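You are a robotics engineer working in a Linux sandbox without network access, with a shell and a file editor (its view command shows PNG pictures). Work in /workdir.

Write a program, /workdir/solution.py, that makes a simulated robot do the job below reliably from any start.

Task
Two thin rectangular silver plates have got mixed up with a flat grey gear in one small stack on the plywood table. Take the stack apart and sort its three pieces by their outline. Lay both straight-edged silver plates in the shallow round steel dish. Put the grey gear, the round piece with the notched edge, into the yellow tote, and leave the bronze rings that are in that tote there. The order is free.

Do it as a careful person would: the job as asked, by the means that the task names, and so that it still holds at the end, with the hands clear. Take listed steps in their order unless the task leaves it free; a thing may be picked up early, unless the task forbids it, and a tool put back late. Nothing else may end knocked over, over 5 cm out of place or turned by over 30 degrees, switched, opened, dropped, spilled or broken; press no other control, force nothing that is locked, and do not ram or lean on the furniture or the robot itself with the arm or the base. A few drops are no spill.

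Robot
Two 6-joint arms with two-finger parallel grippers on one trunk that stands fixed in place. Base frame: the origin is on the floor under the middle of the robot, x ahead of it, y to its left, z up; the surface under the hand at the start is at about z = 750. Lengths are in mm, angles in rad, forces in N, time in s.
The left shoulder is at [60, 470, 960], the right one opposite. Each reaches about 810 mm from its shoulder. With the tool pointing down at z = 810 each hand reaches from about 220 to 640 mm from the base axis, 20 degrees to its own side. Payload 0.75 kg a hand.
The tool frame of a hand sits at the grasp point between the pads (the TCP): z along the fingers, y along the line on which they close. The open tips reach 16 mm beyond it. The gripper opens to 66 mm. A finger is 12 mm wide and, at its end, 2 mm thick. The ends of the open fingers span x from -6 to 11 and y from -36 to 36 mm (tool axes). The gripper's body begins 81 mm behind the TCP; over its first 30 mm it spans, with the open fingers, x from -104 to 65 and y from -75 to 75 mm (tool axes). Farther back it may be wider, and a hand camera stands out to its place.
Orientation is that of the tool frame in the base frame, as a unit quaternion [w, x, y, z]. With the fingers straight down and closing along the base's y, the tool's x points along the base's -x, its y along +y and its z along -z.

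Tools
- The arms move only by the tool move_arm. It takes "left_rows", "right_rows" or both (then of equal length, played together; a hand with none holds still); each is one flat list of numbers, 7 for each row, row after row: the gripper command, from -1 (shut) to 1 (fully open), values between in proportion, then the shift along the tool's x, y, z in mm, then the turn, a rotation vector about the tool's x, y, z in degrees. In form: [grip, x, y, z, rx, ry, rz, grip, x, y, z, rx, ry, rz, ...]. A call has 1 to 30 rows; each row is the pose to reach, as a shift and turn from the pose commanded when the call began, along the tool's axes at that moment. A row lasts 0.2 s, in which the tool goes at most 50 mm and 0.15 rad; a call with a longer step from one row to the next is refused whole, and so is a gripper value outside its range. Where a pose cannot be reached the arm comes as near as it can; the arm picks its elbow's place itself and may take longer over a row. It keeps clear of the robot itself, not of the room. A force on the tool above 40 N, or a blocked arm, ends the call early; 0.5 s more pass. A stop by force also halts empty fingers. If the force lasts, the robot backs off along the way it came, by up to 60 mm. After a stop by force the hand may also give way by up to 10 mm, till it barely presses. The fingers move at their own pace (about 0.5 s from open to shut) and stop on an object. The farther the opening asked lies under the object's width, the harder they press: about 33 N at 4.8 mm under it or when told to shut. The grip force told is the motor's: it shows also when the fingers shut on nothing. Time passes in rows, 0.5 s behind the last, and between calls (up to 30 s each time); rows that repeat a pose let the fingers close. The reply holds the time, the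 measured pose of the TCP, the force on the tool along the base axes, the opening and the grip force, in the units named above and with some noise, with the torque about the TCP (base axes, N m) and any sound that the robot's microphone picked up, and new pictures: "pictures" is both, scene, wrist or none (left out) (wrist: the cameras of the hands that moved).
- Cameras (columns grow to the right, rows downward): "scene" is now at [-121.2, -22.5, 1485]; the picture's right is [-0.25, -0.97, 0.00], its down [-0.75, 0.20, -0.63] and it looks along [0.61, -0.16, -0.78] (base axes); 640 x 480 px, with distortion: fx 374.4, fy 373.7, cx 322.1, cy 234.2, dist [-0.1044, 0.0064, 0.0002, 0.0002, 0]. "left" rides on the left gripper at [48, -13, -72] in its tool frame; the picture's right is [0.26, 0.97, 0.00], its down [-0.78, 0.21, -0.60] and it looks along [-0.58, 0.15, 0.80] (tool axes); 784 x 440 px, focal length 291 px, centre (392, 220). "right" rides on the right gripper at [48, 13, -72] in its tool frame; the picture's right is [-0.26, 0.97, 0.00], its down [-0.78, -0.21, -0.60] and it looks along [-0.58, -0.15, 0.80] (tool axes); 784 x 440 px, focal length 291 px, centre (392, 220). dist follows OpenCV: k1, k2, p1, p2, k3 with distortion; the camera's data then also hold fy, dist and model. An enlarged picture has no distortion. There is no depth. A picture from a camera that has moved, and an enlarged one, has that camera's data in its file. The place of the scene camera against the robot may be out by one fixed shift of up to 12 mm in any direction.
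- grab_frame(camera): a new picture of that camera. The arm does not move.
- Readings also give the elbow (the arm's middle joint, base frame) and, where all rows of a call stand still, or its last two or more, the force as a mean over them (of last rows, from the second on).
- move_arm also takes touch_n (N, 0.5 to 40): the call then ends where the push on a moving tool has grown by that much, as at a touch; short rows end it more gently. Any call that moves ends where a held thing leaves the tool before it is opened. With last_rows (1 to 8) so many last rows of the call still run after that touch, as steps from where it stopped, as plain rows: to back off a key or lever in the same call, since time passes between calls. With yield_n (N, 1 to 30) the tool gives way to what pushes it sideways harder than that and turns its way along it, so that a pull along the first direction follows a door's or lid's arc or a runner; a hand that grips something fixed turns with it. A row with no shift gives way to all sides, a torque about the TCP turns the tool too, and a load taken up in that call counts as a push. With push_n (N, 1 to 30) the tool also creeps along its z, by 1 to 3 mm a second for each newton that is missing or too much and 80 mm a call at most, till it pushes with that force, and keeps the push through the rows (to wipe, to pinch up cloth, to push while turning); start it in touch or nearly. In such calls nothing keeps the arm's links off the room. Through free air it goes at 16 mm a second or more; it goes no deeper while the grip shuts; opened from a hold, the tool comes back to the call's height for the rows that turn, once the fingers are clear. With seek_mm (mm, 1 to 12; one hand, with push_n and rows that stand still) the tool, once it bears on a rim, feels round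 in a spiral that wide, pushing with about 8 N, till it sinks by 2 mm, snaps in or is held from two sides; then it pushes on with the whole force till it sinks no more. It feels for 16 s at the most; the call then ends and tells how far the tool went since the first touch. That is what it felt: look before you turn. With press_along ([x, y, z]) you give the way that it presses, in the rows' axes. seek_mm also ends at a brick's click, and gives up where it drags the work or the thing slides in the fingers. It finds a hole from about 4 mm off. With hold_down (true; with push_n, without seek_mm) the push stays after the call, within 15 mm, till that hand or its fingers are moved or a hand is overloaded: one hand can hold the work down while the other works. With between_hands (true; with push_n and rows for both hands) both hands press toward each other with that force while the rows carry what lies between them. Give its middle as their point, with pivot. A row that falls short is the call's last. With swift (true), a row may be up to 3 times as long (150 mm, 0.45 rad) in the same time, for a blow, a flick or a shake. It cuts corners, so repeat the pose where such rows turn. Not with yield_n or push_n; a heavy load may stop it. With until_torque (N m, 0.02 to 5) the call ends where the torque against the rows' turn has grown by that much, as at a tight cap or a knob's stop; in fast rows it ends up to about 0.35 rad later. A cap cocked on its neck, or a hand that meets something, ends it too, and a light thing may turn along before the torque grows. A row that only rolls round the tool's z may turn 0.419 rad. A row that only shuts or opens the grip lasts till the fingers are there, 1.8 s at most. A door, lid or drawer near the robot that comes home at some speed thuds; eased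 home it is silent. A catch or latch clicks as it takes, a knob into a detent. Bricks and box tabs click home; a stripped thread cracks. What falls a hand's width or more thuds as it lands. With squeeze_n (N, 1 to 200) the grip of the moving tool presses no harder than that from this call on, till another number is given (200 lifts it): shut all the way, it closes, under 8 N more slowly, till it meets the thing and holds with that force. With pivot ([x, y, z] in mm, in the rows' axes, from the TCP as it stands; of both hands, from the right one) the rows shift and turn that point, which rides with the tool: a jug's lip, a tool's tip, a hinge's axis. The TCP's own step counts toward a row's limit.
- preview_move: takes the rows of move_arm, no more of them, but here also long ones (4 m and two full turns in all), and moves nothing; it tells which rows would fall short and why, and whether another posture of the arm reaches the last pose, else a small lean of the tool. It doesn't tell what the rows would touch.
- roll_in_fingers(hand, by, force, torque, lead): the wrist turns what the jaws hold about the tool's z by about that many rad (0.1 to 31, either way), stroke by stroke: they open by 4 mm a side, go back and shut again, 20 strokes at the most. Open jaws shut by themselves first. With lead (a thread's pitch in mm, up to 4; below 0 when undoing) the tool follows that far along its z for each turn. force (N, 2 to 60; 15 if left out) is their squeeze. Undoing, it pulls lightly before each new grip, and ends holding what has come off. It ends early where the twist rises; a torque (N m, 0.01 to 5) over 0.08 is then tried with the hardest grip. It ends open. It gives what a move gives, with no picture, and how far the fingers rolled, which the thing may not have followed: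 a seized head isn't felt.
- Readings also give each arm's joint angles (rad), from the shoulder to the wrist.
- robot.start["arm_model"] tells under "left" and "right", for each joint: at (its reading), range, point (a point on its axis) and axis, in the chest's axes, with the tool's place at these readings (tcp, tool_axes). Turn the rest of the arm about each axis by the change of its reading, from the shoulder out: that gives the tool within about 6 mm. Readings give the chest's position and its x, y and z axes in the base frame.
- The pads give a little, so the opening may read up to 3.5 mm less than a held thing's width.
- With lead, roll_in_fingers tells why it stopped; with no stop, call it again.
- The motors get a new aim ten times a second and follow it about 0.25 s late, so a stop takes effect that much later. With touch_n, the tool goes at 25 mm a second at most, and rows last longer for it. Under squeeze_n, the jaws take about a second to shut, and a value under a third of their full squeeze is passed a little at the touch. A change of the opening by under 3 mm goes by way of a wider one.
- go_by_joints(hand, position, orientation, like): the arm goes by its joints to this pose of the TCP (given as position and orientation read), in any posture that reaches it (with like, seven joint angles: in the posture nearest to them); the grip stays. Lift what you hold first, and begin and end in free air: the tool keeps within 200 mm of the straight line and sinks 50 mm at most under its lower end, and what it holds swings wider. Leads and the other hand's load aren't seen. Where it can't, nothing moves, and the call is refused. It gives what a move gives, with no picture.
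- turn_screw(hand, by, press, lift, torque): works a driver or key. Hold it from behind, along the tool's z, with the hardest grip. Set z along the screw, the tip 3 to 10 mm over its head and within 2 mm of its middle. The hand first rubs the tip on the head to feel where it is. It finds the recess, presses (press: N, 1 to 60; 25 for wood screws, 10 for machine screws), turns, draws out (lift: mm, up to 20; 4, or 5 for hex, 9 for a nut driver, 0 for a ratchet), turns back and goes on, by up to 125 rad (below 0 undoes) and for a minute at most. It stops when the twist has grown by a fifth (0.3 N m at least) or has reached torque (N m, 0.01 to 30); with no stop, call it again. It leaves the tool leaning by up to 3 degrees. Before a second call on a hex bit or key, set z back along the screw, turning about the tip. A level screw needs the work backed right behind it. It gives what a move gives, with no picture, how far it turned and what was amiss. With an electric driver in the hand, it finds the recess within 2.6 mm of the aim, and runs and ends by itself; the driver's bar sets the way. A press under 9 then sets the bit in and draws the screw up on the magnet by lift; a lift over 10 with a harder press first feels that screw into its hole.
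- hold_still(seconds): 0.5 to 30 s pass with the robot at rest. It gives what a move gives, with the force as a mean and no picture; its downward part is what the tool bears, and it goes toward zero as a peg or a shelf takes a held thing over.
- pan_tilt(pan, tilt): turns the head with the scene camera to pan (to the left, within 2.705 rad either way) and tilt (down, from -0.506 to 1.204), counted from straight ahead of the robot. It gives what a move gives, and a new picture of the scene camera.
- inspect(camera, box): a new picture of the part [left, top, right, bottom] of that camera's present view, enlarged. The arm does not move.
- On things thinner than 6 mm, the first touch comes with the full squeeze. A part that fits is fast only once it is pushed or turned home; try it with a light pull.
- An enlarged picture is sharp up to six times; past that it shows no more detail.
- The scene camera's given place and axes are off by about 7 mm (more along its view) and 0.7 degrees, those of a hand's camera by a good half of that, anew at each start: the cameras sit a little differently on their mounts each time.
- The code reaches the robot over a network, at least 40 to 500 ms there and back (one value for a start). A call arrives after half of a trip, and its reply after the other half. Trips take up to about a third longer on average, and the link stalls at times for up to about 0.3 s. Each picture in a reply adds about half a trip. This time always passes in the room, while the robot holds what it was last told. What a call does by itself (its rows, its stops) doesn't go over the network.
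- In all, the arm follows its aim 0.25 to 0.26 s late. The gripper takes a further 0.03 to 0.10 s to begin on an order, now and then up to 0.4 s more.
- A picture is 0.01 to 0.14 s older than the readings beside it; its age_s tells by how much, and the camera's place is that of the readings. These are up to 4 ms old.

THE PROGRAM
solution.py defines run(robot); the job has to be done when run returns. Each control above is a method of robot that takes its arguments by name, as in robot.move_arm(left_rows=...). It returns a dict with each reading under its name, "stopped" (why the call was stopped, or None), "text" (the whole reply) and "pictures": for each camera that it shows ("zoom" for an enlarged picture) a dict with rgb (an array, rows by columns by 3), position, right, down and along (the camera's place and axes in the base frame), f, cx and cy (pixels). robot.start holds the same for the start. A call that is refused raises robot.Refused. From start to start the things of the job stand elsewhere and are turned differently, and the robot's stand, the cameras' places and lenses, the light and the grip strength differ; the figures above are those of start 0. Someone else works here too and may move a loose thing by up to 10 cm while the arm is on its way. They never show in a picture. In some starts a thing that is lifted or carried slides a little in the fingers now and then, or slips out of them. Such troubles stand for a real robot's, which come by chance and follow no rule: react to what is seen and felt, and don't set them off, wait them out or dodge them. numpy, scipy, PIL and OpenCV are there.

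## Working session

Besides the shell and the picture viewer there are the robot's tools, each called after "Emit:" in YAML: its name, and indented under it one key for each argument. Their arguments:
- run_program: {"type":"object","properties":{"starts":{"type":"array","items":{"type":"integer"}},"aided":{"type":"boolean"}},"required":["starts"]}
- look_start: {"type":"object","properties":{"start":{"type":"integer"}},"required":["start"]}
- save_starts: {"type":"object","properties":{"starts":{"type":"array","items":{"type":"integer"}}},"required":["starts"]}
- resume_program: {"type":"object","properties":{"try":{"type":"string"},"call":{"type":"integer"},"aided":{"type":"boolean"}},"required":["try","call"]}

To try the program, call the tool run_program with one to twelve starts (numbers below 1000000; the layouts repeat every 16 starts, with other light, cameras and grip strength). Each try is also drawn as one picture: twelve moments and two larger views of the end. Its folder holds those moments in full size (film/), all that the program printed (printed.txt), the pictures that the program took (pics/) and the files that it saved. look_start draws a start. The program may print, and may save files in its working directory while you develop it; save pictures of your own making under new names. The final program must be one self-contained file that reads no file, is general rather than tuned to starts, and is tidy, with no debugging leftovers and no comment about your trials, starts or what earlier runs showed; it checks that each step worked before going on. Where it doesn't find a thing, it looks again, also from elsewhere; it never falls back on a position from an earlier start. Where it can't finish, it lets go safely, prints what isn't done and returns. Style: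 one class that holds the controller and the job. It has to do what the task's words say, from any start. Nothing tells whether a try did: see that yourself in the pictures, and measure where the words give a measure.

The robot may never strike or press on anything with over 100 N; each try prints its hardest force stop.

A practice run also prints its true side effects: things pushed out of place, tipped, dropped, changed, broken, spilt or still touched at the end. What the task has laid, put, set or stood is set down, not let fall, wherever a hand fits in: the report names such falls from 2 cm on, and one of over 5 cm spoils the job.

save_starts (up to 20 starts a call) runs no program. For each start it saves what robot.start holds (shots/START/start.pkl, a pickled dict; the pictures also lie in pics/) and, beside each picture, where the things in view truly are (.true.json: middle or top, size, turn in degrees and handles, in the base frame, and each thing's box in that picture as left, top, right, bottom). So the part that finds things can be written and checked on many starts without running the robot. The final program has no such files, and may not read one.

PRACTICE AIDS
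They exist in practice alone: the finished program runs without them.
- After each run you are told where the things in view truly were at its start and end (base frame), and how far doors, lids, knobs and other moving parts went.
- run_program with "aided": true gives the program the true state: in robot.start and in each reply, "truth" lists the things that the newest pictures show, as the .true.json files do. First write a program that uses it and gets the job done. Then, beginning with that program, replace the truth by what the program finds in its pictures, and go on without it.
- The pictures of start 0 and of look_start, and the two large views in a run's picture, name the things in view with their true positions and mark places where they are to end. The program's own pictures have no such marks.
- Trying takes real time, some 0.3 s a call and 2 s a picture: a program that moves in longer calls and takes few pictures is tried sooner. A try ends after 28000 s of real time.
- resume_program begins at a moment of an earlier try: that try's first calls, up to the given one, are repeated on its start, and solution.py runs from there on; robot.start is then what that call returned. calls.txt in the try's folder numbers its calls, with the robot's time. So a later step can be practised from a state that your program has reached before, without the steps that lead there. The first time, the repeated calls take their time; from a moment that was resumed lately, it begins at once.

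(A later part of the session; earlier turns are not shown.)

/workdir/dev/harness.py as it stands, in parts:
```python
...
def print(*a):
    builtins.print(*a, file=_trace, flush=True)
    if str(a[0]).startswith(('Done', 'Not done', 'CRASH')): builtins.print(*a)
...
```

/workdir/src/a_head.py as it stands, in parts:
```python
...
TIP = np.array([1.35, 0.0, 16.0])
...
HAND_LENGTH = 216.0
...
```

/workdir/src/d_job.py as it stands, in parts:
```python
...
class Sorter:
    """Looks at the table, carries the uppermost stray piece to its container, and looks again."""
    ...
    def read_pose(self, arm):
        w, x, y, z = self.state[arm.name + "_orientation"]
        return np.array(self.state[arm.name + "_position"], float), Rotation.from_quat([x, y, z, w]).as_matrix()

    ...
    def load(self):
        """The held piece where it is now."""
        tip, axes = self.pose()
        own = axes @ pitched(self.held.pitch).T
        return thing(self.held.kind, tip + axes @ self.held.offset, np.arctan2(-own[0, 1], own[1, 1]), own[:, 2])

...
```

```bash
cd /workdir; cat -n src/d_job.py | sed -n 341,700p
```

```text
   341	                self.things.append(thing("other", np.r_[middle[:2], TABLE + SHAPES["other"][3]]))
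   342	
   343	    def displace(self, container, about, shift, swing):
   344	        for item in [*self.within(container), container]:
   345	            item.top, item.yaw = about + shift * [1, 1, 0] + spin(swing) @ (item.top - about), item.yaw + swing
   346	
   347	    def track(self, view, container, half):
   348	        """Finds a container again in the hand camera's view; tells how far it was off, or None if it is not seen."""
   349	        before, found = container.top, fit_container(view, container, half)
   350	        if found is None:
   351	            return None
   352	        self.displace(container, before, found.top - before, found.yaw - container.yaw)
   353	        if container.kind == "tote":
   354	            rings = find_rings(view, container)
   355	            pairs = np.array([(old.top, new.top) for old in self.known("ring") for new in rings
   356	                              if apart(old.top, new.top) < 27])
   357	            if len(pairs) > 1:
   358	                about, goal = pairs.mean(0)
   359	                old, new = ((pairs - [about, goal]) @ [1, 1j, 0]).T
   360	                self.displace(container, about, goal - about, np.angle(np.vdot(old, new)))
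   361	            self.remember(rings)
   362	        return apart(container.top, before)
   363	
   364	    def look_into(self, container):
   365	        """Measures a container and what is in it with the hand camera; returns as track does."""
   366	        view = self.picture(self.arm.name)
   367	        if self.held:
   368	            piece = self.load()
   369	            view = hide(view, piece.top + (hull_of(piece) - piece.top) * 1.1)
   370	        off = self.track(view, container, 130)
   371	        if off is not None:
   372	            middle = np.r_[container.top[:2], floor_of(container) + 8]
   373	            self.remember(find_pieces(view, [middle], SPANS[container.kind]))
   374	        return off
   375	
   376	    def search(self):
   377	        """Looks over the table with the hand cameras, first where a piece was last held, till a stray one turns up."""
   378	        likely = [item.top - self.origin for item in self.known("other", *HOLLOWS)] + [self.last_held]
   379	        grid = [np.array([x, y, TABLE]) for x in (250, 360, 470, 580) for y in range(-300, 301, 120)]
   380	        places = [(apart(place, self.last_held) * weight, place) for group, weight in ((likely, 0.3), (grid, 1))
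   381	                  for place in group]
   382	        for _, place in sorted(places, key=lambda pair: pair[0]):
   383	            self.take_up(min(self.arms, key=lambda arm: apart(place, arm.shoulder)))
   384	            arm, middle = self.arm, np.r_[(place + self.origin)[:2], TABLE + 12]
   385	            axes = leaning(arm, middle, min(lean_needed(arm, middle), 0.6)) @ spin(heading(arm, middle)) @ DOWN
   386	            self.move(within_reach(arm, middle - 135 * axes[:, 2] + 25 * axes[:, 0], axes), axes)
   387	            self.remember(self.hand_pieces(middle, 85))
   388	            if self.candidates() or not any(map(self.missing, COUNTS)):
   389	                return
   390	
   391	    # ---- picking
   392	
   393	    def plan_grasp(self, arm, piece):
   394	        """The best way for this arm to grip the piece, with an eye to reaching its container afterwards."""
   395	        if piece.kind == "plate":
   396	            choices = ([0, np.pi], [0, 12, 25], [52, 45])
   397	        else:
   398	            choices = (np.arange(24) * np.pi / 12, [0], [OPEN, 57])
   399	        yaw, back, opening, pitch = combinations(*choices, np.radians(np.arange(-30, 36, 5)))
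   400	        frames = axes_of(piece) @ turns(np.outer(yaw, UP))
   401	        axes = frames @ pitched(pitch)
   402	        depth = GRIP_DEPTHS[piece.kind] - 5 * np.abs(np.sin(pitch))
   403	        tips = piece.top - back[:, None] * frames[..., 0] - depth[:, None] * frames[..., 2]
   404	        fingers = np.array([gripper_points([wide, WIDTHS[piece.kind][1] - 2]) for wide in choices[2]])
   405	        points = tips[:, None] + fingers[1 * (opening != choices[2][0])] @ axes.transpose(0, 2, 1)
   406	        ground, lowest = self.ground(piece.top), hull_of(piece)[:, 2].min()
   407	        ground = lowest if lowest < ground + 6 else ground
   408	        short = np.maximum(ground - 1.5 - points[..., 2].min(1), 0) / piece.up[2]
   409	        tips, points = tips + short[:, None] * piece.up, points + short[:, None, None] * piece.up
   410	        others = [item for item in self.things if item is not piece]
   411	        beyond = np.maximum(lean_needed(arm, self.home(piece.kind).top) - back / HAND_LENGTH - pitch, 0)
   412	        cost = (strain(arm, tips, axes) + crowding(others, points, 10) + (pitch / 0.26) ** 2 + 0.1 * short ** 2
   413	                + np.minimum(beyond / 0.2, 5) ** 2 + 0.3 * (choices[2][0] - opening) + 0.1 * (back.max() - back))
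   414	        if arm is self.arm and not arm.parked:
   415	            cost += np.minimum(4 * np.linalg.norm(axes - self.pose()[1], axis=(1, 2)), 2)
   416	        failures = self.failures_at(piece)
   417	        cost += np.random.default_rng(failures).random(len(cost)) * 3 * np.clip(failures - 1, 0, 3)
   418	        k = cost.argmin()
   419	        return SimpleNamespace(cost=cost[k], tip=tips[k], axes=axes[k], opening=opening[k], pitch=pitch[k],
   420	                               depth=depth[k] - short[k], back=back[k])
   421	
   422	    def sight_piece(self, guess, first):
   423	        """The uppermost piece at the guess, as the hand camera measures it; a first look also aligns the map."""
   424	        half = 45 if first else 20
   425	
   426	        def error(piece):
   427	            return piece.top - (at_height(self.head, guess.top, piece.top[2]) if first else guess.top)
   428	
   429	        pieces = [piece for piece in self.hand_pieces(guess.top, half, [guess]) if apart(error(piece), 0) < half + 10]
   430	        if not pieces:
   431	            raise RuntimeError(f"the {guess.kind} is not where it was")
   432	        self.level(pieces)
   433	        piece = min(pieces, key=lambda piece: apart(error(piece), 0) + 30 * (piece.kind != guess.kind))
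   434	        self.forget([guess])
   435	        if first and piece.kind == guess.kind and apart(self.origin + error(piece), 0) < 32:
   436	            self.shift_things(error(piece))
   437	            self.arm.offset = self.origin
   438	        self.remember(pieces)
   439	        for _ in pieces:
   440	            piece = next((other for other in pieces if lies_on(other, piece)), piece)
   441	        return piece
   442	
   443	    def approach(self, piece):
   444	        """Brings the open fingers to just over the piece, measuring it anew on the way down."""
   445	        stage = 0
   446	        for look in range(10):
   447	            if look == 0:
   448	                self.take_up(min(self.arms, key=lambda arm: self.plan_grasp(arm, piece).cost))
   449	                grasp = self.plan_grasp(self.arm, piece)
   450	            along = grasp.axes[:, 2]
   451	            standoff = ((HOVER - grasp.tip[2]) / -along[2], 43, 20)[stage]
   452	            self.aim_jaws(grasp.opening if stage else OPEN)
   453	            self.move(within_reach(self.arm, grasp.tip - standoff * along, grasp.axes), grasp.axes, 8 if look else 30)
   454	            if not self.arm.calibrated and stage == 0:
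   455	                self.calibrate()
   456	            piece = self.sight_piece(piece, look == 0)
   457	            if look == 0:
   458	                self.track_neighbours(piece)
   459	            grasp = self.plan_grasp(self.arm, piece)
   460	            if grasp.cost >= IMPOSSIBLE:
   461	                raise RuntimeError(f"the fingers have no room at the {piece.kind}")
   462	            tip, axes = self.pose()
   463	            aside = np.linalg.norm(np.cross(tip - grasp.tip, grasp.axes[:, 2]))
   464	            aligned = aside < 2 + 0.25 * standoff and np.linalg.norm(turn_of(axes.T @ grasp.axes)) < 0.2
   465	            stage = stage + 1 if aligned else max(stage - 1, 0)
   466	            if stage == 3:
   467	                return piece, grasp
   468	        raise RuntimeError(f"the hand does not settle over the {piece.kind}")
   469	
   470	    def track_neighbours(self, piece):
   471	        near = [container for container in self.known(*HOLLOWS) if outside(container, piece.top) < 70]
   472	        view = self.picture(self.arm.name) if near else None
   473	        self.forget([piece])
   474	        for container in near:
   475	            self.track(view, container, 40)
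   476	        self.remember([piece])
   477	
   478	    def pick(self, piece):
   479	        piece, grasp = self.approach(piece)
   480	        self.move(grasp.tip, grasp.axes, 5, learn=False)
   481	        short = self.pose()[0][2] - grasp.tip[2]
   482	        if short > max(grasp.depth - 2, 4):
   483	            raise RuntimeError(f"a finger came down on something at the {piece.kind}")
   484	        if short > 2:
   485	            position, axes = self.arm.command
   486	            self.send([(position + UP * (short - 1.5), axes)] * 2)
   487	        self.jaws(0, 6)
   488	        low, high = WIDTHS[piece.kind]
   489	        if not low < self.opening() < high:
   490	            self.jaws(grasp.opening)
   491	            raise RuntimeError(f"the fingers did not close on the {piece.kind}")
   492	        tip, axes = self.pose()
   493	        self.held = SimpleNamespace(kind=piece.kind, pitch=grasp.pitch, offset=(piece.top - tip) @ axes * [1, 0, 1])
   494	        self.forget([piece])
   495	        self.laid[piece.kind] = [place for place in self.laid[piece.kind]
   496	                                 if apart(place + self.home(piece.kind).top, piece.top) > 12]
   497	
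   498	    # ---- placing
   499	
   500	    def measure_load(self):
   501	        """Measures how the piece sits in the fingers."""
   502	        guess = self.load()
   503	        view = self.close_up(self.arm.name, guess.top, 55)
   504	        fit = fit_plate(view, guess, 4) if guess.kind == "plate" else fit_gear(view, guess)
   505	        tip, axes = self.pose()
   506	        if fit and fit.score > 0.35:
   507	            offset, normal = (fit.top - tip) @ axes, fit.up @ axes
   508	            if abs(offset[1]) < 3 and abs(normal[1]) < 0.2:
   509	                self.held.offset, self.held.pitch = offset, np.arctan2(-normal[0], -normal[2])
   510	
   511	    def plan_placing(self, container):
   512	        """The best pose at which the held piece touches down in the container, or on the table if that is None."""
   513	        arm, held, now = self.arm, self.held, self.load()
   514	        height, body = SHAPES[held.kind][3], body_points(held.kind)
   515	        if container:
   516	            spots = level_grid([*container.top[:2], floor_of(container)], 78, 3).reshape(-1, 3)
   517	            spots = spots[outside(container, spots) < (-28 if container.kind == "tote" else -44)]
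   518	            mates = [item for item in self.within(container) if item.kind == "plate"]
   519	            first_yaw = mates[0].yaw if mates else container.yaw if container.kind == "tote" else now.yaw
   520	        else:
   521	            spots, first_yaw = self.bare_spots + self.origin, 0.0
   522	        index, yaw = combinations(np.arange(len(spots)), first_yaw + np.arange(24) * np.pi / 12)
   523	        tops, frames = spots[index] + UP * height, turns(np.outer(yaw, UP))
   524	        near = [item for item in self.things if outside(item, spots).min() < 150]
   525	        cost = crowding(near, tops[:, None] + body @ frames.transpose(0, 2, 1), 10)
   526	        change = apart(tops, now.top) / 20 + 4 * np.abs(wrap(yaw - now.yaw))
   527	        cost += np.minimum(change, 2 + change / 10)
   528	        if not container:
   529	            cost += np.max([apart(tops, other.shoulder) for other in self.arms], 0) / 10
   530	        elif held.kind == "plate" and not mates:
   531	            cost += 0.5 * np.maximum(22 - np.abs(np.sum((tops - container.top) * frames[..., 1], -1)), 0)
   532	        promise = cost + (lean_needed(arm, tops) / 0.25) ** 2 + (wrap(yaw - heading(arm, tops)) / 1.6) ** 2
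   533	        best, lean, share = combinations(np.argsort(promise)[:500], np.radians([0, 6, 12, 18, 24, 30]), [1, 0.5, 0])
   534	        axes = leaning(arm, tops[best], lean) @ frames[best] @ pitched(held.pitch * share)
   535	        tips = tops[best] - axes @ held.offset
   536	        load = tips[:, None] + (held.offset + body @ pitched(held.pitch)) @ axes.transpose(0, 2, 1)
   537	        fingers = tips[:, None] + gripper_points([self.opening() + 5]) @ axes.transpose(0, 2, 1)
   538	        lift = (spots[0, 2] - np.minimum(load[..., 2].min(1), fingers[..., 2].min(1)))[:, None] * UP
   539	        cost = (cost[best] + strain(arm, tips + lift, axes) + crowding(near, fingers + lift[:, None], 3)
   540	                + (lift[:, 2] / 6) ** 2 + (lean / 0.3) ** 2 + 0.5 * (1 - share))
   541	        k = cost.argmin()
   542	        return SimpleNamespace(cost=cost[k], tip=tips[k] + lift[k], axes=axes[k], floor=spots[0, 2],
   543	                               room=clearance(near, np.vstack([load[k], fingers[k]]) + lift[k]))
   544	
   545	    def carry_to(self, plan, back=0.0):
   546	        """Carries the piece to over a planned pose, or to so far short of it, just above what stands in the way."""
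   547	        tip, axes = self.pose()
   548	        goal = plan.tip + back * unit(plan.axes[:, 0] * [1, 1, 0])
   549	        path = np.linspace(tip, goal, 20)
   550	        ridge = max([TABLE + 25] + [item.top[2] for item in self.things
   551	                                    if item.kind != "deck" and outside(item, path).min() < 75])
   552	        hang = max(plan.tip[2] - plan.floor, tip[2] - hull_of(self.load())[:, 2].min())
   553	        z = ridge + hang + 16 + 0.5 * back
   554	        self.rise(z, 6)
   555	        self.move(within_reach(self.arm, np.r_[goal[:2], z], plan.axes), plan.axes, 18)
   556	
   557	    def reach_container(self, container):
   558	        """Brings the piece over its place in the container; returns the plan for it, or None if there is none."""
   559	        unseen = 0
   560	        for _ in range(7):
   561	            plan = self.plan_placing(container)
   562	            if plan.cost >= IMPOSSIBLE or unseen > 2:
   563	                break
   564	            self.carry_to(plan, 50.0 * unseen)
   565	            self.measure_load()
   566	            off = self.look_into(container)
   567	            unseen = unseen + 1 if off is None else 0
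   568	            plan = self.plan_placing(container)
   569	            tip, axes = self.pose()
   570	            if not unseen and apart(tip, plan.tip) < 8 and np.linalg.norm(turn_of(axes.T @ plan.axes)) < 0.15:
   571	                return plan
   572	        return None
   573	
   574	    def set_down(self, plan):
   575	        for height in (3,) if plan.room > 1 else (9, 3):
   576	            self.move(plan.tip + UP * height, plan.axes, 5, learn=False)
   577	            if self.pose()[0][2] > plan.tip[2] + height + 2:
   578	                break
   579	        if not self.feel_down(plan.tip[2] - 15):
   580	            raise RuntimeError(f"nothing bears the {self.held.kind}")
   581	        piece, self.held = self.load(), None
   582	        self.jaws(self.opening() + 8)
   583	        tip, axes = self.pose()
   584	        self.move(tip - 12 * axes[:, 2], axes, 4, learn=False)
   585	        self.rise(HOVER + 10)
   586	        self.jaws(OPEN)
   587	        return piece
   588	
   589	    def put_on_table(self):
   590	        """Sets the held piece down on a bare spot where either hand can take it again."""
   591	        plan = self.plan_placing(None)
   592	        self.carry_to(plan)
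   593	        self.set_down(plan)
   594	
   595	    def deliver(self):
   596	        container = self.home(self.held.kind)
   597	        self.rise(self.pose()[0][2] + 30, 5)
   598	        self.measure_load()
   599	        plan = self.reach_container(container)
   600	        if plan is None:
   601	            return self.put_on_table()
   602	        self.move(plan.tip + 22 * UP, plan.axes, 6)
   603	        off = self.look_into(container)
   604	        plan = self.plan_placing(container)
   605	        if off is None or off > 25 or plan.cost >= IMPOSSIBLE:
   606	            raise RuntimeError(f"the {container.kind} is not where it was")
   607	        piece = self.set_down(plan)
   608	        before = self.within(container)
   609	        self.look_into(container)
   610	        if any(item.kind == piece.kind and apart(item.top, piece.top) < 20 and not any(item is old for old in before)
   611	               for item in self.within(container)):
   612	            self.laid[piece.kind].append(piece.top - container.top)
   613	
   614	    # ---- the job
   615	
   616	    def next_piece(self):
   617	        """The stray piece that lies most freely, or None if there is none to be found."""
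   618	        self.survey()
   619	        if any(map(self.missing, COUNTS)) and not self.candidates():
   620	            self.search()
   621	        pieces = self.candidates()
   622	        if not pieces and self.missing("plate") and not self.dish_checked:
   623	            pieces, self.dish_checked = self.at_home("plate"), True
   624	        return max(pieces, default=None,
   625	                   key=lambda piece: piece.score / FULL[piece.kind] - 0.1 * self.failures_at(piece))
   626	
   627	    def sort_one(self):
   628	        """Takes one piece a step nearer to its place; tells whether there was any to take."""
   629	        if not self.held:
   630	            piece = self.next_piece()
   631	            if piece is None:
   632	                return False
   633	            self.failures.append(piece.top - self.origin)
   634	            self.pick(piece)
   635	            self.failures.pop()
   636	            kind = self.held.kind
   637	            if holds(self.home(kind), self.load()) and len(self.known(kind)) + 1 < COUNTS[kind]:
   638	                self.put_on_table()
   639	                return True
   640	        self.deliver()
   641	        return True
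   642	
   643	    def let_go(self):
   644	        """Sets down what is still held and takes the hand away; tells whether that worked."""
   645	        if self.held:
   646	            self.put_on_table()
   647	        self.park()
   648	        return True
   649	
   650	    def attempt(self, step):
   651	        """Runs a step and returns its result, or None if it ran into trouble."""
   652	        try:
   653	            return step()
   654	        except (RuntimeError, ValueError, self.robot.Refused) as trouble:
   655	            print(f"Trying again: {trouble}")
   656	            return None
   657	
   658	    def sort(self):
   659	        for _ in range(ROUNDS):
   660	            if self.attempt(self.sort_one) is False:
   661	                break
   662	        clear = any(self.attempt(self.let_go) for _ in range(TRIES))
   663	        undone = [] if clear else ["the hand is not clear"]
   664	        for kind in COUNTS:
   665	            count = max(self.missing(kind), sum(piece.kind == kind for piece in self.strays()))
   666	            if count:
   667	                undone.append(f"{count} {kind} not seen laid in the {HOMES[kind]}")
   668	        print("Not done: " + "; ".join(undone) if undone else "Done: all three pieces are sorted.")
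   669	
   670	
   671	def run(robot):
   672	    Sorter(robot).sort()
```

```bash
cd /workdir; cat dev/harness.py dev/chaos.py dev/tr.sh dev/lsv.py dev/views3.py dev/rec.py
```

```text
# ======== development harness
import builtins
_trace = open('trace.txt', 'w')
def print(*a):
    builtins.print(*a, file=_trace, flush=True)
    if str(a[0]).startswith(('Done', 'Not done', 'CRASH')): builtins.print(*a)
def _instrument():
    np.set_printoptions(precision=1, suppress=True, linewidth=220)
    def short(x):
        if isinstance(x, SimpleNamespace):
            if hasattr(x, 'shoulder'): return x.name
            if hasattr(x, 'top'): return f"<{x.kind} {x.top} y{np.degrees(x.yaw):.0f} t{np.degrees(np.arccos(min(x.up[2],1))):.0f} s{x.score:.2f}>"
            if hasattr(x, 'cost'):
                a = x.axes
                return f"<plan c{x.cost:.1f} {x.tip} y{np.degrees(np.arctan2(-a[0,1],a[1,1])):.0f} t{np.degrees(np.arccos(min(-a[2,2],1))):.0f} " + " ".join(f"{k}={float(getattr(x,k)):.2f}" for k in ('opening','back','pitch','room') if hasattr(x,k)) + ">"
        if isinstance(x, dict): return 'view'
        if isinstance(x, (list, tuple)): return '[' + ', '.join(map(short, x)) + ']'
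        if isinstance(x, np.ndarray): return str(x) if x.ndim == 1 else 'A'
        if isinstance(x, float): return f'{x:.1f}'
        return str(x)
    depth = [0]; stack = []
    def wrapm(name, after=None, quiet=False):
        f = getattr(Sorter, name)
        def g(self, *a, **k):
            depth[0] += 1; stack.append(name); a0 = short(a)
            try: r = f(self, *a, **k)
            finally: depth[0] -= 1; stack.pop()
            extra = after(self, a, r) if after else ''
            if not quiet: print(f"{self.state['time']:6.1f} #{len(self.robot.log)} {name} {a0} -> {short(r)} {extra}")
            return r
        setattr(Sorter, name, g)
    def keep(self, a, v):
        self.robot.views.append((([s for s in stack if s != 'close_up'] or ['-'])[-1], {k: v[k] for k in ('rgb', 'f', 'centre', 'eye', 'axes')}, len(self.robot.log)))
    wrapm('picture', keep, True)
    wrapm('move', lambda s, a, r: f"err {s.pose()[0]-a[0]} F {s.state[s.arm.name+'_contact_force']} o {s.opening()}")
    wrapm('feel_down', lambda s, a, r: f"tip {s.pose()[0]} F {s.state[s.arm.name+'_contact_force']}")
    wrapm('jaws', lambda s, a, r: f"o {s.opening()}")
    wrapm('survey', lambda s, a, r: short([t for t in s.things if t.kind not in ('deck', 'ring')]) + f" rings {len(s.known('ring'))} laid {[len(v) for v in s.laid.values()]}")
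    wrapm('calibrate', lambda s, a, r: f"{s.arm.mount_shift} {s.arm.calibrated}")
    wrapm('sight_piece', lambda s, a, r: f"droop {np.degrees(turn_of(s.arm.droop))} all {short(s.known('plate','gear'))}")
    wrapm('measure_load', lambda s, a, r: f"{s.held.offset} {np.degrees(s.held.pitch):.0f}")
    wrapm('look_into', lambda s, a, r: short(a[0]) + short([t for t in s.within(a[0]) if t.kind != 'ring']) + f" rings {len(s.known('ring'))}")
    for n in ('plan_grasp', 'plan_placing', 'regain', 'search', 'track_neighbours', 'put_on_table', 'overview'): wrapm(n)
    if hasattr(Sorter, 'dev_hook'): Sorter.dev_hook()


def run(robot):
    import traceback
    _instrument()
    robot = Replay(robot, *REPLAY) if REPLAY else Recorder(robot)
    robot.views = []
    try: Sorter(robot).sort()
    except Exception: print('CRASH', traceback.format_exc())
    finally: robot.save(robot.views)


ROUNDS = 14
def _hook():
    carry = Sorter.carry_to
    def carry_to(self, plan, back=0.0):
        if not hasattr(self, 'drops'):
            self.drops = {'plate': 0, 'gear': 0}; self.rng = np.random.default_rng(int(abs(self.state['left_position'][0] * 1000 + self.head['eye'][0] * 77)) + 5)
        kind = self.held.kind; home = self.home(kind); tip, axes = self.pose()
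        if self.drops[kind] >= (2 if kind == 'plate' else 1) or outside(home, tip) < 0 or outside(home, plan.tip) > 0: return carry(self, plan, back)
        self.drops[kind] += 1
        want = self.rng.uniform(-40, 15); move = self.move; calls = []
        def cut(t, a, speed=25.0, learn=True):
            if speed != 18: return move(t, a, speed, learn)
            t0, a0 = self.pose(); w = turn_of(a @ a0.T)
            for u in np.linspace(0, 1, 60):
                tt, aa = t0 + u * (t - t0), turn(w * u) @ a0
                if outside(home, tt + aa @ self.held.offset) < want: break
            move(tt, aa, speed); self.jaws(self.opening() + 14, 2); self.jaws(0, 4)
        self.move = cut
        try: carry(self, plan, back)
        finally:
            del self.move
            self.robot.hold_still(seconds=1.0); self.picture('scene'); T = self.robot.log[-1][2].get('truth') or []; T = T['things'] if isinstance(T, dict) else T
            print('DROP', kind, f'want {want:.0f} #{len(self.robot.log)}', [(t['centre'], t['tilt'], t['yaw']) for t in T if t['name'] == ('lot plate' if kind == 'plate' else 'spur gear')], [t['centre'] for t in T if t['name'] == ('steel parts dish' if kind == 'plate' else 'odd parts tote')])
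    Sorter.carry_to = carry_to
Sorter.dev_hook = staticmethod(_hook)
#!/bin/bash
# tr.sh run [from] [to]
grep -av ' move \| jaws \|plan_grasp\|overview\|plan_placing\|regain\|calibrate\|track_n\|feel_down\|measure_load' /workdir/runs/$1/trace.txt | sed 's/<dish[^>]*>, <tote[^>]*>, //; s/, <other[^>]*>//g; s/droop.* all/all/; s/  */ /g' | cut -c1-${W:-230} | sed -n "${2:-1},${3:-\$}p"
import sys,pickle
for run in sys.argv[1:]:
    st,log,views=pickle.load(open(f'/workdir/runs/{run}/log.pkl','rb'))
    print(run,' '.join(f"{n}:{t[:7]}{'S' if log[n-1][1].get('camera')=='scene' else ''}" for t,v,n in views))
import sys,pickle,cv2,numpy as np
# views3.py cols scale run:n,n,... run:n...
exec(open('/workdir/dev/rec.py').read())
cols,sc=int(sys.argv[1]),float(sys.argv[2]); ims=[]
for spec in sys.argv[3:]:
  run,ns=spec.split(':'); st,log,views=pickle.load(open(f'/workdir/runs/{run}/log.pkl','rb'))
  for k in ns.split(','):
    for t,v,n in views:
      if str(n)==k or t==k:
        i=cv2.resize(np.ascontiguousarray(_unpack(v['rgb'])[...,::-1]),None,fx=sc,fy=sc,interpolation=cv2.INTER_AREA if sc<1 else cv2.INTER_CUBIC); cv2.putText(i,f'{run[4:]} {t} {n}',(4,14),0,0.5,(0,0,255),1); ims.append(i)
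H=max(i.shape[0] for i in ims);W=max(i.shape[1] for i in ims)
M=np.zeros((H*((len(ims)+cols-1)//cols),W*cols,3),np.uint8)
for n,i in enumerate(ims): M[n//cols*H:n//cols*H+i.shape[0],n%cols*W:n%cols*W+i.shape[1]]=i
cv2.imwrite('/workdir/m0.png',M)


def _pack(rgb): return cv2.imencode('.jpg', rgb[..., ::-1], [cv2.IMWRITE_JPEG_QUALITY, 96, cv2.IMWRITE_JPEG_SAMPLING_FACTOR, cv2.IMWRITE_JPEG_SAMPLING_FACTOR_444])[1].tobytes()
def _unpack(b): return np.ascontiguousarray(cv2.imdecode(np.frombuffer(b, np.uint8), 1)[..., ::-1]) if isinstance(b, bytes) else b


class Recorder:
    def __init__(s, robot):
        s.robot = robot; s.start = robot.start; s.Refused = robot.Refused; s.log = []
    def __getattr__(s, name):
        def call(**kw):
            r = getattr(s.robot, name)(**kw); s.log.append((name, kw, r)); return r
        return call
    def save(s, views):
        import pickle
        done = {}
        def pack(v):
            if id(v['rgb']) not in done: done[id(v['rgb'])] = _pack(v['rgb'])
            return {**v, 'rgb': done[id(v['rgb'])]}
        log = [(n, kw, {**r, 'pictures': {k: pack(p) for k, p in (r.get('pictures') or {}).items()}}) for n, kw, r in s.log]
        pickle.dump((s.start, log, [(t, pack(v), n) for t, v, n in views]), open('log.pkl', 'wb'))


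class Replay(Recorder):
    """Feeds the first n logged replies of an earlier try to the program, then goes on with the real robot."""
    def __init__(s, robot, run, n):
        import pickle
        s.robot = robot; s.Refused = getattr(robot, 'Refused', ValueError); s.log = []
        s.start, old, _ = pickle.load(open(f'/workdir/runs/{run}/log.pkl', 'rb')); s.old = old[:n]
    def __getattr__(s, name):
        def call(**kw):
            if len(s.log) < len(s.old):
                e = s.old[len(s.log)]; assert e[0] == name, (len(s.log), e[0], name)
                r = {**e[2], 'pictures': {k: {**p, 'rgb': _unpack(p['rgb'])} for k, p in e[2]['pictures'].items()}}
            else: r = getattr(s.robot, name)(**kw)
            s.log.append((name, kw, r)); return r
        return call
```

```bash
cd /workdir; ls runs | tail -30; grep -an "Trying\|DROP" runs/014_start8/trace.txt | cut -c1-260
```

```text
011_start5
011_start9
012_start0
012_start12
012_start2
012_start3
012_start4
012_start6
012_start7
012_start8
013_start100
013_start101
013_start102
013_start103
013_start104
013_start105
013_start106
013_start107
013_start108
013_start109
013_start110
013_start111
014_start0
014_start12
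014_start2
014_start3
014_start4
014_start6
014_start7
014_start8
29:DROP plate want -10 #27 [([393.0, 151.0, 766.0], 0, -40.0), ([290.0, 50.0, 752.0], 0, 0.0)] [[415.0, 164.0, 771.0]]
30:Trying again: the plate slipped out of the fingers
58:DROP gear want -24 #54 [([514.0, -90.0, 767.0], 20, 34.0)] [[565.0, -97.0, 775.0]]
59:Trying again: the gear slipped out of the fingers
73:Trying again: the plate is not where it was
138:DROP plate want -8 #129 [([400.0, 147.0, 766.0], 0, -39.0), ([312.0, 139.0, 752.0], 180, 93.0)] [[415.0, 163.0, 771.0]]
139:Trying again: the plate slipped out of the fingers
188:Trying again: the gear is not where it was
215:Trying again: stopped in row 3 (right hand): the force on the tool passed its limit at 40 N (the readings are from after the stop); the commanded pose is now the measured one
220:Trying again: stopped in row 5 (right hand): the force on the tool passed its limit at 40 N (the readings are from after the stop); the commanded pose is now the measured one
225:Trying again: stopped in row 6 (right hand): the force on the tool passed its limit at 40 N (the readings are from after the stop); the commanded pose is now the measured one
237:Trying again: the tote is not where it was
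259:Trying again: the tote is not where it was
```

```bash
cd /workdir; sed -n 189,275p runs/014_start8/trace.txt | cut -c1-250
```

```text
 365.2 #180 move [[ 524.6 -149.7  850. ], A, 10.0] -> None err [-1.8  0.7 -4.3] F [-4.2, -0.6, -8.5] o 65.9
 371.7 #181 move [[ 249.9 -423.  1035. ], A, 35] -> None err [-2.7 -0.9  3.9] F [0.3, 1.0, -9.3] o 65.9
 373.1 #183 overview [] -> [view, [<dish [417.  155.4 792. ] y-0 t0 s0.87>, <tote [ 569.5 -107.3  800. ] y-46 t0 s1.20>]] 
 373.1 #186 survey [] -> None [<dish [417.  155.4 792. ] y-0 t0 s0.87>, <tote [ 569.5 -107.3  800. ] y-46 t0 s1.20>, <plate [425.9 166.7 771.5] y137 t0 s0.98>, <plate [396.6 133.8 771.5] y144 t0 s0.90>, <gear [ 525.3 -102.6  762. ] y0 t0 s0.43>, <oth
 373.1 #186 plan_grasp [left, <gear [ 525.3 -102.6  762. ] y0 t0 s0.43>] -> <plan c156.6 [ 525.3 -102.6  753.9] y-60 t35 opening=57.00 back=0.00 pitch=0.61> 
 373.1 #186 plan_grasp [right, <gear [ 525.3 -102.6  762. ] y0 t0 s0.43>] -> <plan c11.0 [ 525.3 -102.6  752.3] y75 t15 opening=57.00 back=0.00 pitch=0.26> 
 373.1 #186 plan_grasp [right, <gear [ 534.6 -103.8  762. ] y0 t0 s0.43>] -> <plan c11.3 [ 534.6 -103.8  752.3] y75 t15 opening=57.00 back=0.00 pitch=0.26> 
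 384.3 #187 move [[ 528.5 -126.5  840. ], A, 30] -> None err [-1.9 -0.2 -2.4] F [-23.2, -16.5, -1.3] o 65.9
 384.3 #188 sight_piece [<gear [ 534.6 -103.8  762. ] y0 t0 s0.43>, True] -> <gear [514.6 -91.4 770.8] y0 t17 s0.61> droop [ 1.2 -3.3  0. ] all [<plate [423.1 176.6 771.5] y137 t0 s0.98>, <plate [393.8 143.7 771.5] y144 t0 s0.90>, <gear [514.6 -91.4 
 384.3 #189 track_neighbours [<gear [514.6 -91.4 770.8] y0 t17 s0.61>] -> None 
 384.3 #189 plan_grasp [right, <gear [514.6 -91.4 770.8] y0 t17 s0.61>] -> <plan c17.1 [513.2 -93.6 762.7] y89 t17 opening=57.00 back=0.00 pitch=0.52> 
 389.5 #190 move [[ 525.  -114.8  840. ], A, 8] -> None err [ 1.2 -0.9  0. ] F [-26.6, -16.2, -0.7] o 65.9
 389.5 #191 sight_piece [<gear [514.6 -91.4 770.8] y0 t17 s0.61>, False] -> <gear [515.4 -90.  772.9] y0 t17 s0.66> droop [ 1.2 -3.3  0. ] all [<plate [423.1 176.6 771.5] y137 t0 s0.98>, <plate [393.8 143.7 771.5] y144 t0 s0.90>, <gear [515.4 -90.  7
 389.5 #191 plan_grasp [right, <gear [515.4 -90.  772.9] y0 t17 s0.66>] -> <plan c15.9 [514.3 -92.1 764.7] y89 t17 opening=57.00 back=0.00 pitch=0.52> 
 394.1 #192 move [[ 519.8 -103.7  805.8], A, 8] -> None err [-0.5  0.2 -1.4] F [8.0, 3.8, 6.0] o 57.0
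 394.1 #193 sight_piece [<gear [515.4 -90.  772.9] y0 t17 s0.66>, False] -> <gear [515.2 -91.8 772. ] y0 t17 s0.49> droop [ 1.2 -3.3  0. ] all [<plate [423.1 176.6 771.5] y137 t0 s0.98>, <plate [393.8 143.7 771.5] y144 t0 s0.90>, <gear [515.2 -91.8 7
 394.1 #193 plan_grasp [right, <gear [515.2 -91.8 772. ] y0 t17 s0.49>] -> <plan c14.2 [514.  -93.9 763.8] y89 t17 opening=57.00 back=0.00 pitch=0.52> 
 397.6 #194 move [[516.6 -99.2 782.9], A, 8] -> None err [-0.   0.4 -0.3] F [-0.7, -1.7, 5.1] o 57.0
 397.6 #195 sight_piece [<gear [515.2 -91.8 772. ] y0 t17 s0.49>, False] -> <gear [515.4 -93.2 773.5] y0 t19 s0.40> droop [ 1.2 -3.3  0. ] all [<plate [423.1 176.6 771.5] y137 t0 s0.98>, <plate [393.8 143.7 771.5] y144 t0 s0.90>, <gear [515.4 -93.2 7
 397.6 #195 plan_grasp [right, <gear [515.4 -93.2 773.5] y0 t19 s0.40>] -> <plan c15.0 [514.1 -95.5 765.8] y89 t21 opening=66.00 back=0.00 pitch=0.61> 
 401.2 #196 move [[514.1 -95.5 765.8], A, 5] -> None err [ 1.3 -0.4 -0.7] F [-2.5, -0.2, 4.9] o 57.0
 403.4 #197 jaws [0, 6] -> None o 47.0
 406.7 #198 move [[515.2 -95.7 794.2], A, 5] -> None err [ -2.4  -2.2 -12.8] F [-5.9, -3.5, -9.2] o 47.0
 406.7 #199 measure_load [] -> None [-5.3  0.  -7.8] 35
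 406.7 #199 plan_placing [<tote [569. -96. 800.] y-44 t0 s1.20>] -> <plan c5.5 [ 548.1 -116.9  756.9] y46 t35 room=1.86> 
 411.8 #200 move [[512.9 -97.9 826.5], A, 6] -> None err [ -1.2  -1.3 -11.5] F [1.2, 1.4, -8.7] o 47.0
Trying again: stopped in row 3 (right hand): the force on the tool passed its limit at 40 N (the readings are from after the stop); the commanded pose is now the measured one
 417.2 #203 regain [] -> None 
 419.5 #204 move [[ 506.1 -103.3  843.6], A, 5] -> None err [-1.2 -1.5 -4.8] F [9.6, 6.1, -7.5] o 47.0
 419.5 #205 measure_load [] -> None [-5.3  0.1 -8.6] 34
 419.5 #205 plan_placing [<tote [569. -96. 800.] y-44 t0 s1.20>] -> <plan c5.4 [ 548.3 -116.8  756.8] y46 t34 room=2.08> 
Trying again: stopped in row 5 (right hand): the force on the tool passed its limit at 40 N (the readings are from after the stop); the commanded pose is now the measured one
 427.2 #208 regain [] -> None 
 429.8 #209 move [[ 500.8 -108.9  866. ], A, 5] -> None err [-0.4 -0.5 -2.7] F [-23.5, -14.7, -5.5] o 47.0
 429.8 #210 measure_load [] -> None [-5.1  0.4 -8.3] 34
 429.8 #210 plan_placing [<tote [569. -96. 800.] y-44 t0 s1.20>] -> <plan c5.2 [ 548.6 -117.   756.8] y46 t34 room=2.07> 
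Trying again: stopped in row 6 (right hand): the force on the tool passed its limit at 40 N (the readings are from after the stop); the commanded pose is now the measured one
 434.9 #212 regain [] -> None 
 437.6 #213 move [[ 498.8 -113.3  890.1], A, 5] -> None err [ -2.3  -1.1 -13.1] F [-9.8, -6.8, -8.8] o 47.0
 437.6 #214 measure_load [] -> None [-5.  -0.  -8.3] 34
 437.6 #214 plan_placing [<tote [569. -96. 800.] y-44 t0 s1.20>] -> <plan c5.4 [ 548.3 -116.6  756.8] y46 t34 room=2.09> 
 444.2 #215 move [[ 548.3 -116.6  828.7], A, 18] -> None err [-0.1  2.1  4.5] F [18.7, 11.4, -7.4] o 47.0
 444.2 #216 measure_load [] -> None [-6.6 -0.5 -7.8] 33
 444.2 #217 look_into [<tote [569. -96. 800.] y-44 t0 s1.20>] -> 3.3 <tote [568.3 -99.2 800. ] y-45 t0 s1.20>[] rings 6
 444.2 #217 plan_placing [<tote [568.3 -99.2 800. ] y-45 t0 s1.20>] -> <plan c4.1 [ 546.1 -120.7  756.8] y45 t33 room=1.41> 
 451.2 #218 move [[ 546.1 -120.7  778.8], A, 6] -> None err [ 2.9  1.  10.3] F [4.3, 3.3, 4.2] o 47.0
 451.2 #219 look_into [<tote [568.3 -99.2 800. ] y-45 t0 s1.20>] -> 26.3 <tote [ 543.3 -107.4  800. ] y-45 t0 s1.20>[] rings 6
 451.2 #219 plan_placing [<tote [ 543.3 -107.4  800. ] y-45 t0 s1.20>] -> <plan c6.1 [ 518.  -129.2  767.3] y45 t6 room=4.06> 
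Trying again: the tote is not where it was
 457.4 #220 move [[ 549.  -119.7  819.1], A, 5] -> None err [ 1.1  0.3 -1. ] F [0.5, -0.9, -11.6] o 47.0
 457.4 #221 measure_load [] -> None [-6.8 -0.4 -8.1] 34
 457.4 #221 plan_placing [<tote [ 543.3 -107.4  800. ] y-45 t0 s1.20>] -> <plan c6.2 [ 517.8 -129.4  767. ] y45 t6 room=4.02> 
 461.3 #222 move [[ 550.1 -119.4  829. ], A, 6] -> None err [0.3 0.6 1.8] F [1.1, 0.5, -11.5] o 47.0
 464.9 #223 move [[ 517.8 -129.4  829. ], A, 18] -> None err [-0.   1.6  4.7] F [-23.4, -18.7, -2.4] o 47.0
 464.9 #224 measure_load [] -> None [-5.7 -0.3 -8.1] 35
 464.9 #225 look_into [<tote [ 543.3 -107.4  800. ] y-45 t0 s1.20>] -> 22.0 <tote [ 564.1 -100.2  800. ] y-49 t0 s1.20>[] rings 6
 464.9 #225 plan_placing [<tote [ 564.1 -100.2  800. ] y-49 t0 s1.20>] -> <plan c6.9 [583.4 -83.4 760.8] y41 t23 room=2.48> 
 464.9 #225 plan_placing [<tote [ 564.1 -100.2  800. ] y-49 t0 s1.20>] -> <plan c6.9 [583.4 -83.4 760.8] y41 t23 room=2.48> 
 471.9 #226 move [[583.4 -83.4 829.2], A, 18] -> None err [ 1.3 -0.1  0.8] F [-23.6, -17.7, -0.1] o 47.0
 471.9 #227 measure_load [] -> None [-5.7 -0.3 -8.1] 35
 471.9 #228 look_into [<tote [ 564.1 -100.2  800. ] y-49 t0 s1.20>] -> 9.4 <tote [ 572.1 -105.1  800. ] y-40 t0 s1.20>[] rings 6
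 471.9 #228 plan_placing [<tote [ 572.1 -105.1  800. ] y-40 t0 s1.20>] -> <plan c6.4 [589.6 -85.  758.7] y50 t29 room=-0.26> 
 471.9 #228 plan_placing [<tote [ 572.1 -105.1  800. ] y-40 t0 s1.20>] -> <plan c6.4 [589.6 -85.  758.7] y50 t29 room=-0.26> 
 479.2 #229 move [[589.6 -85.  822.7], A, 18] -> None err [-1.3 -1.9 -5.9] F [18.9, 13.6, -6.9] o 47.0
 479.2 #230 measure_load [] -> None [-6.2 -0.5 -7.6] 33
 479.2 #231 look_into [<tote [ 572.1 -105.1  800. ] y-40 t0 s1.20>] -> 5.8 <tote [ 566.8 -102.8  800. ] y-44 t0 s1.20>[] rings 6
 479.2 #231 plan_placing [<tote [ 566.8 -102.8  800. ] y-44 t0 s1.20>] -> <plan c5.4 [586.7 -82.2 756.8] y46 t33 room=1.17> 
 485.6 #232 move [[586.7 -82.2 778.8], A, 6] -> None err [0.3 0.1 1.6] F [4.5, 2.6, 3.7] o 47.0
 485.6 #233 look_into [<tote [ 566.8 -102.8  800. ] y-44 t0 s1.20>] -> 60.1 <tote [ 508.9 -119.1  800. ] y-45 t0 s1.20>[] rings 7
 485.6 #233 plan_placing [<tote [ 508.9 -119.1  800. ] y-45 t0 s1.20>] -> <plan c6.4 [527.9 -98.9 762.4] y-30 t39 room=2.25> 
Trying again: the tote is not where it was
 492.3 #234 move [[587.1 -82.1 810.4], A, 5] -> None err [-0.6 -0.9 -3.2] F [-2.7, -1.1, -11.0] o 47.0
 492.3 #235 measure_load [] -> None [-6.6 -0.3 -7.9] 34
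 492.3 #235 plan_placing [<tote [ 508.9 -119.1  800. ] y-45 t0 s1.20>] -> <plan c6.5 [527.7 -99.  762.4] y-30 t39 room=2.23> 
 496.5 #236 move [[586.5 -83.  824.4], A, 6] -> None err [ 0.7  0.4 -0.2] F [-0.7, -1.9, -10.9] o 47.0
 502.4 #237 move [[527.7 -99.  824.4], A, 18] -> None err [-0.6  0.9  1.6] F [-12.7, -15.6, 1.7] o 47.0
 502.4 #238 measure_load [] -> None [-7.7  0.6 -6.8] 33
 502.4 #239 look_into [<tote [ 508.9 -119.1  800. ] y-45 t0 s1.20>] -> 65.2 <tote [ 573.2 -108.   800. ] y-50 t0 s1.20>[] rings 7
 502.4 #239 plan_placing [<tote [ 573.2 -108.   800. ] y-50 t0 s1.20>] -> <plan c8.2 [ 546.8 -125.8  765.8] y25 t12 room=3.46> 
 502.4 #239 plan_placing [<tote [ 573.2 -108.   800. ] y-50 t0 s1.20>] -> <plan c8.2 [ 546.8 -125.8  765.8] y25 t12 room=3.46> 
 513.3 #240 move [[ 546.8 -125.8  827.8], A, 18] -> None err [-1.  -0.2  1. ] F [-22.4, -14.4, -1.1] o 47.0
 513.3 #241 measure_load [] -> None [-7.7 -0.9 -5.6] 34
 513.3 #242 look_into [<tote [ 573.2 -108.   800. ] y-50 t0 s1.20>] -> 11.1 <tote [ 565.  -100.6  800. ] y-49 t0 s1.20>[] rings 7
 513.3 #242 plan_placing [<tote [ 565.  -100.6  800. ] y-49 t0 s1.20>] -> <plan c5.5 [ 538.4 -117.3  764.8] y26 t17 room=1.60> 
 513.3 #242 plan_placing [<tote [ 565.  -100.6  800. ] y-49 t0 s1.20>] -> <plan c5.5 [ 538.4 -117.3  764.8] y26 t17 room=1.60> 
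 520.6 #243 move [[ 538.4 -117.3  828.9], A, 18] -> None err [0.4 0.8 1.1] F [25.1, 18.7, -4.5] o 47.0
 520.6 #244 measure_load [] -> None [-7.  -0.5 -7. ] 34
```

```bash
cd /workdir; cat dev/lib.py; cat > dev/t17.py <<'EOF'
import glob,pickle,numpy as np
exec(open('/workdir/dev/lib.py').read())
rows=[]
for f in sorted(glob.glob('/workdir/runs/01[34]_start*/log.pkl')):
    st,log,views=pickle.load(open(f,'rb'))
    class R: start=st
    S=Sorter(R())
    for n,kw,r in log:
        if n!='move_arm': continue
        S.state.update(r)
        arm=S.arms[0 if 'left_rows' in kw else 1]
        p,a=S.read_pose(arm); tip=p+a@TIP
        if tip[2]<800: continue
        w=tip-HAND_LENGTH*a[:,2]-arm.shoulder
        F=np.array(r[arm.name+'_contact_force'])
        rows.append((np.linalg.norm(w),np.linalg.norm(F),r[arm.name+'_joint angles'][3],bool(r['stopped'])))
rows=np.array(rows)
for lo in list(range(300,540,40))+list(range(540,610,5)):
    hi=lo+(40 if lo<540 else 5)
    m=(rows[:,0]>=lo)&(rows[:,0]<hi)
    if m.any(): print(lo,m.sum(),'Fmed %.1f max %.1f'%(np.median(rows[m,1]),rows[m,1].max()),'elbow %.2f'%np.median(rows[m,2]),int(rows[m,3].sum()))
EOF
python3 dev/t17.py
```

```text
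import sys,pickle,glob,os,time,cv2,numpy as np
np.set_printoptions(precision=1,suppress=True,linewidth=220)
for f in sorted(glob.glob('/workdir/src/[a-d]_*.py')): exec(open(f).read())
exec(open('/workdir/dev/rec.py').read())
def things(r):
    t=r.get('truth'); return (t['things'] if isinstance(t,dict) else t) or []
def views_of(runs,tags):
    for run in runs:
        st,log,views=pickle.load(open(f'/workdir/runs/{run}/log.pkl','rb')); wood={}
        for t,v,n in views:
            cam=log[n-1][1].get('camera'); use=any(t==x or (x.endswith('*') and t.startswith(x[:-1])) for x in tags)
            if use or cam not in wood: v=add_colours({**v,'rgb':_unpack(v['rgb'])},wood.get(cam)); wood[cam]=v['wood']
            if use: yield run,t,n,v,things(log[n-1][2])
OLD=['006_start0','006_start3','006_start9','007_start13','007_start5','007_start14','007_start4','007_start7','007_start11','007_start2']
def top_of(t): return np.r_[t['centre'][:2],t['foot_top_z'][1]]
def view_at(run,n):
    st,log,views=pickle.load(open(f'/workdir/runs/{run}/log.pkl','rb')); cam=log[n-1][1].get('camera'); wood=None
    mine=[(v,k) for t,v,k in views if log[k-1][1].get('camera')==cam and k<=n]
    for v,k in mine[:1]+mine[-2:]: v=add_colours({**v,'rgb':_unpack(v['rgb'])},wood); wood=v['wood']
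    return v,things(log[n-1][2])
300 4 Fmed 8.5 max 14.1 elbow 2.21 0
340 270 Fmed 10.0 max 16.9 elbow 2.10 0
380 96 Fmed 12.5 max 18.9 elbow 1.88 0
420 122 Fmed 13.7 max 20.5 elbow 1.70 0
460 204 Fmed 14.5 max 23.1 elbow 1.49 2
500 242 Fmed 17.8 max 25.6 elbow 1.27 1
540 36 Fmed 22.0 max 26.7 elbow 1.11 0
545 34 Fmed 22.9 max 27.1 elbow 1.07 0
550 51 Fmed 10.0 max 31.6 elbow 1.03 0
555 44 Fmed 22.6 max 30.6 elbow 0.99 0
560 36 Fmed 16.4 max 28.3 elbow 0.95 0
565 30 Fmed 13.2 max 31.6 elbow 0.91 1
570 10 Fmed 8.8 max 32.4 elbow 0.85 0
575 1 Fmed 29.4 max 29.4 elbow 0.82 0
580 2 Fmed 20.2 max 29.5 elbow 0.74 0
585 6 Fmed 20.7 max 32.2 elbow 0.67 0
590 6 Fmed 17.1 max 25.0 elbow 0.58 3
595 3 Fmed 28.3 max 31.2 elbow 0.52 0
600 1 Fmed 14.8 max 14.8 elbow 0.44 0
```

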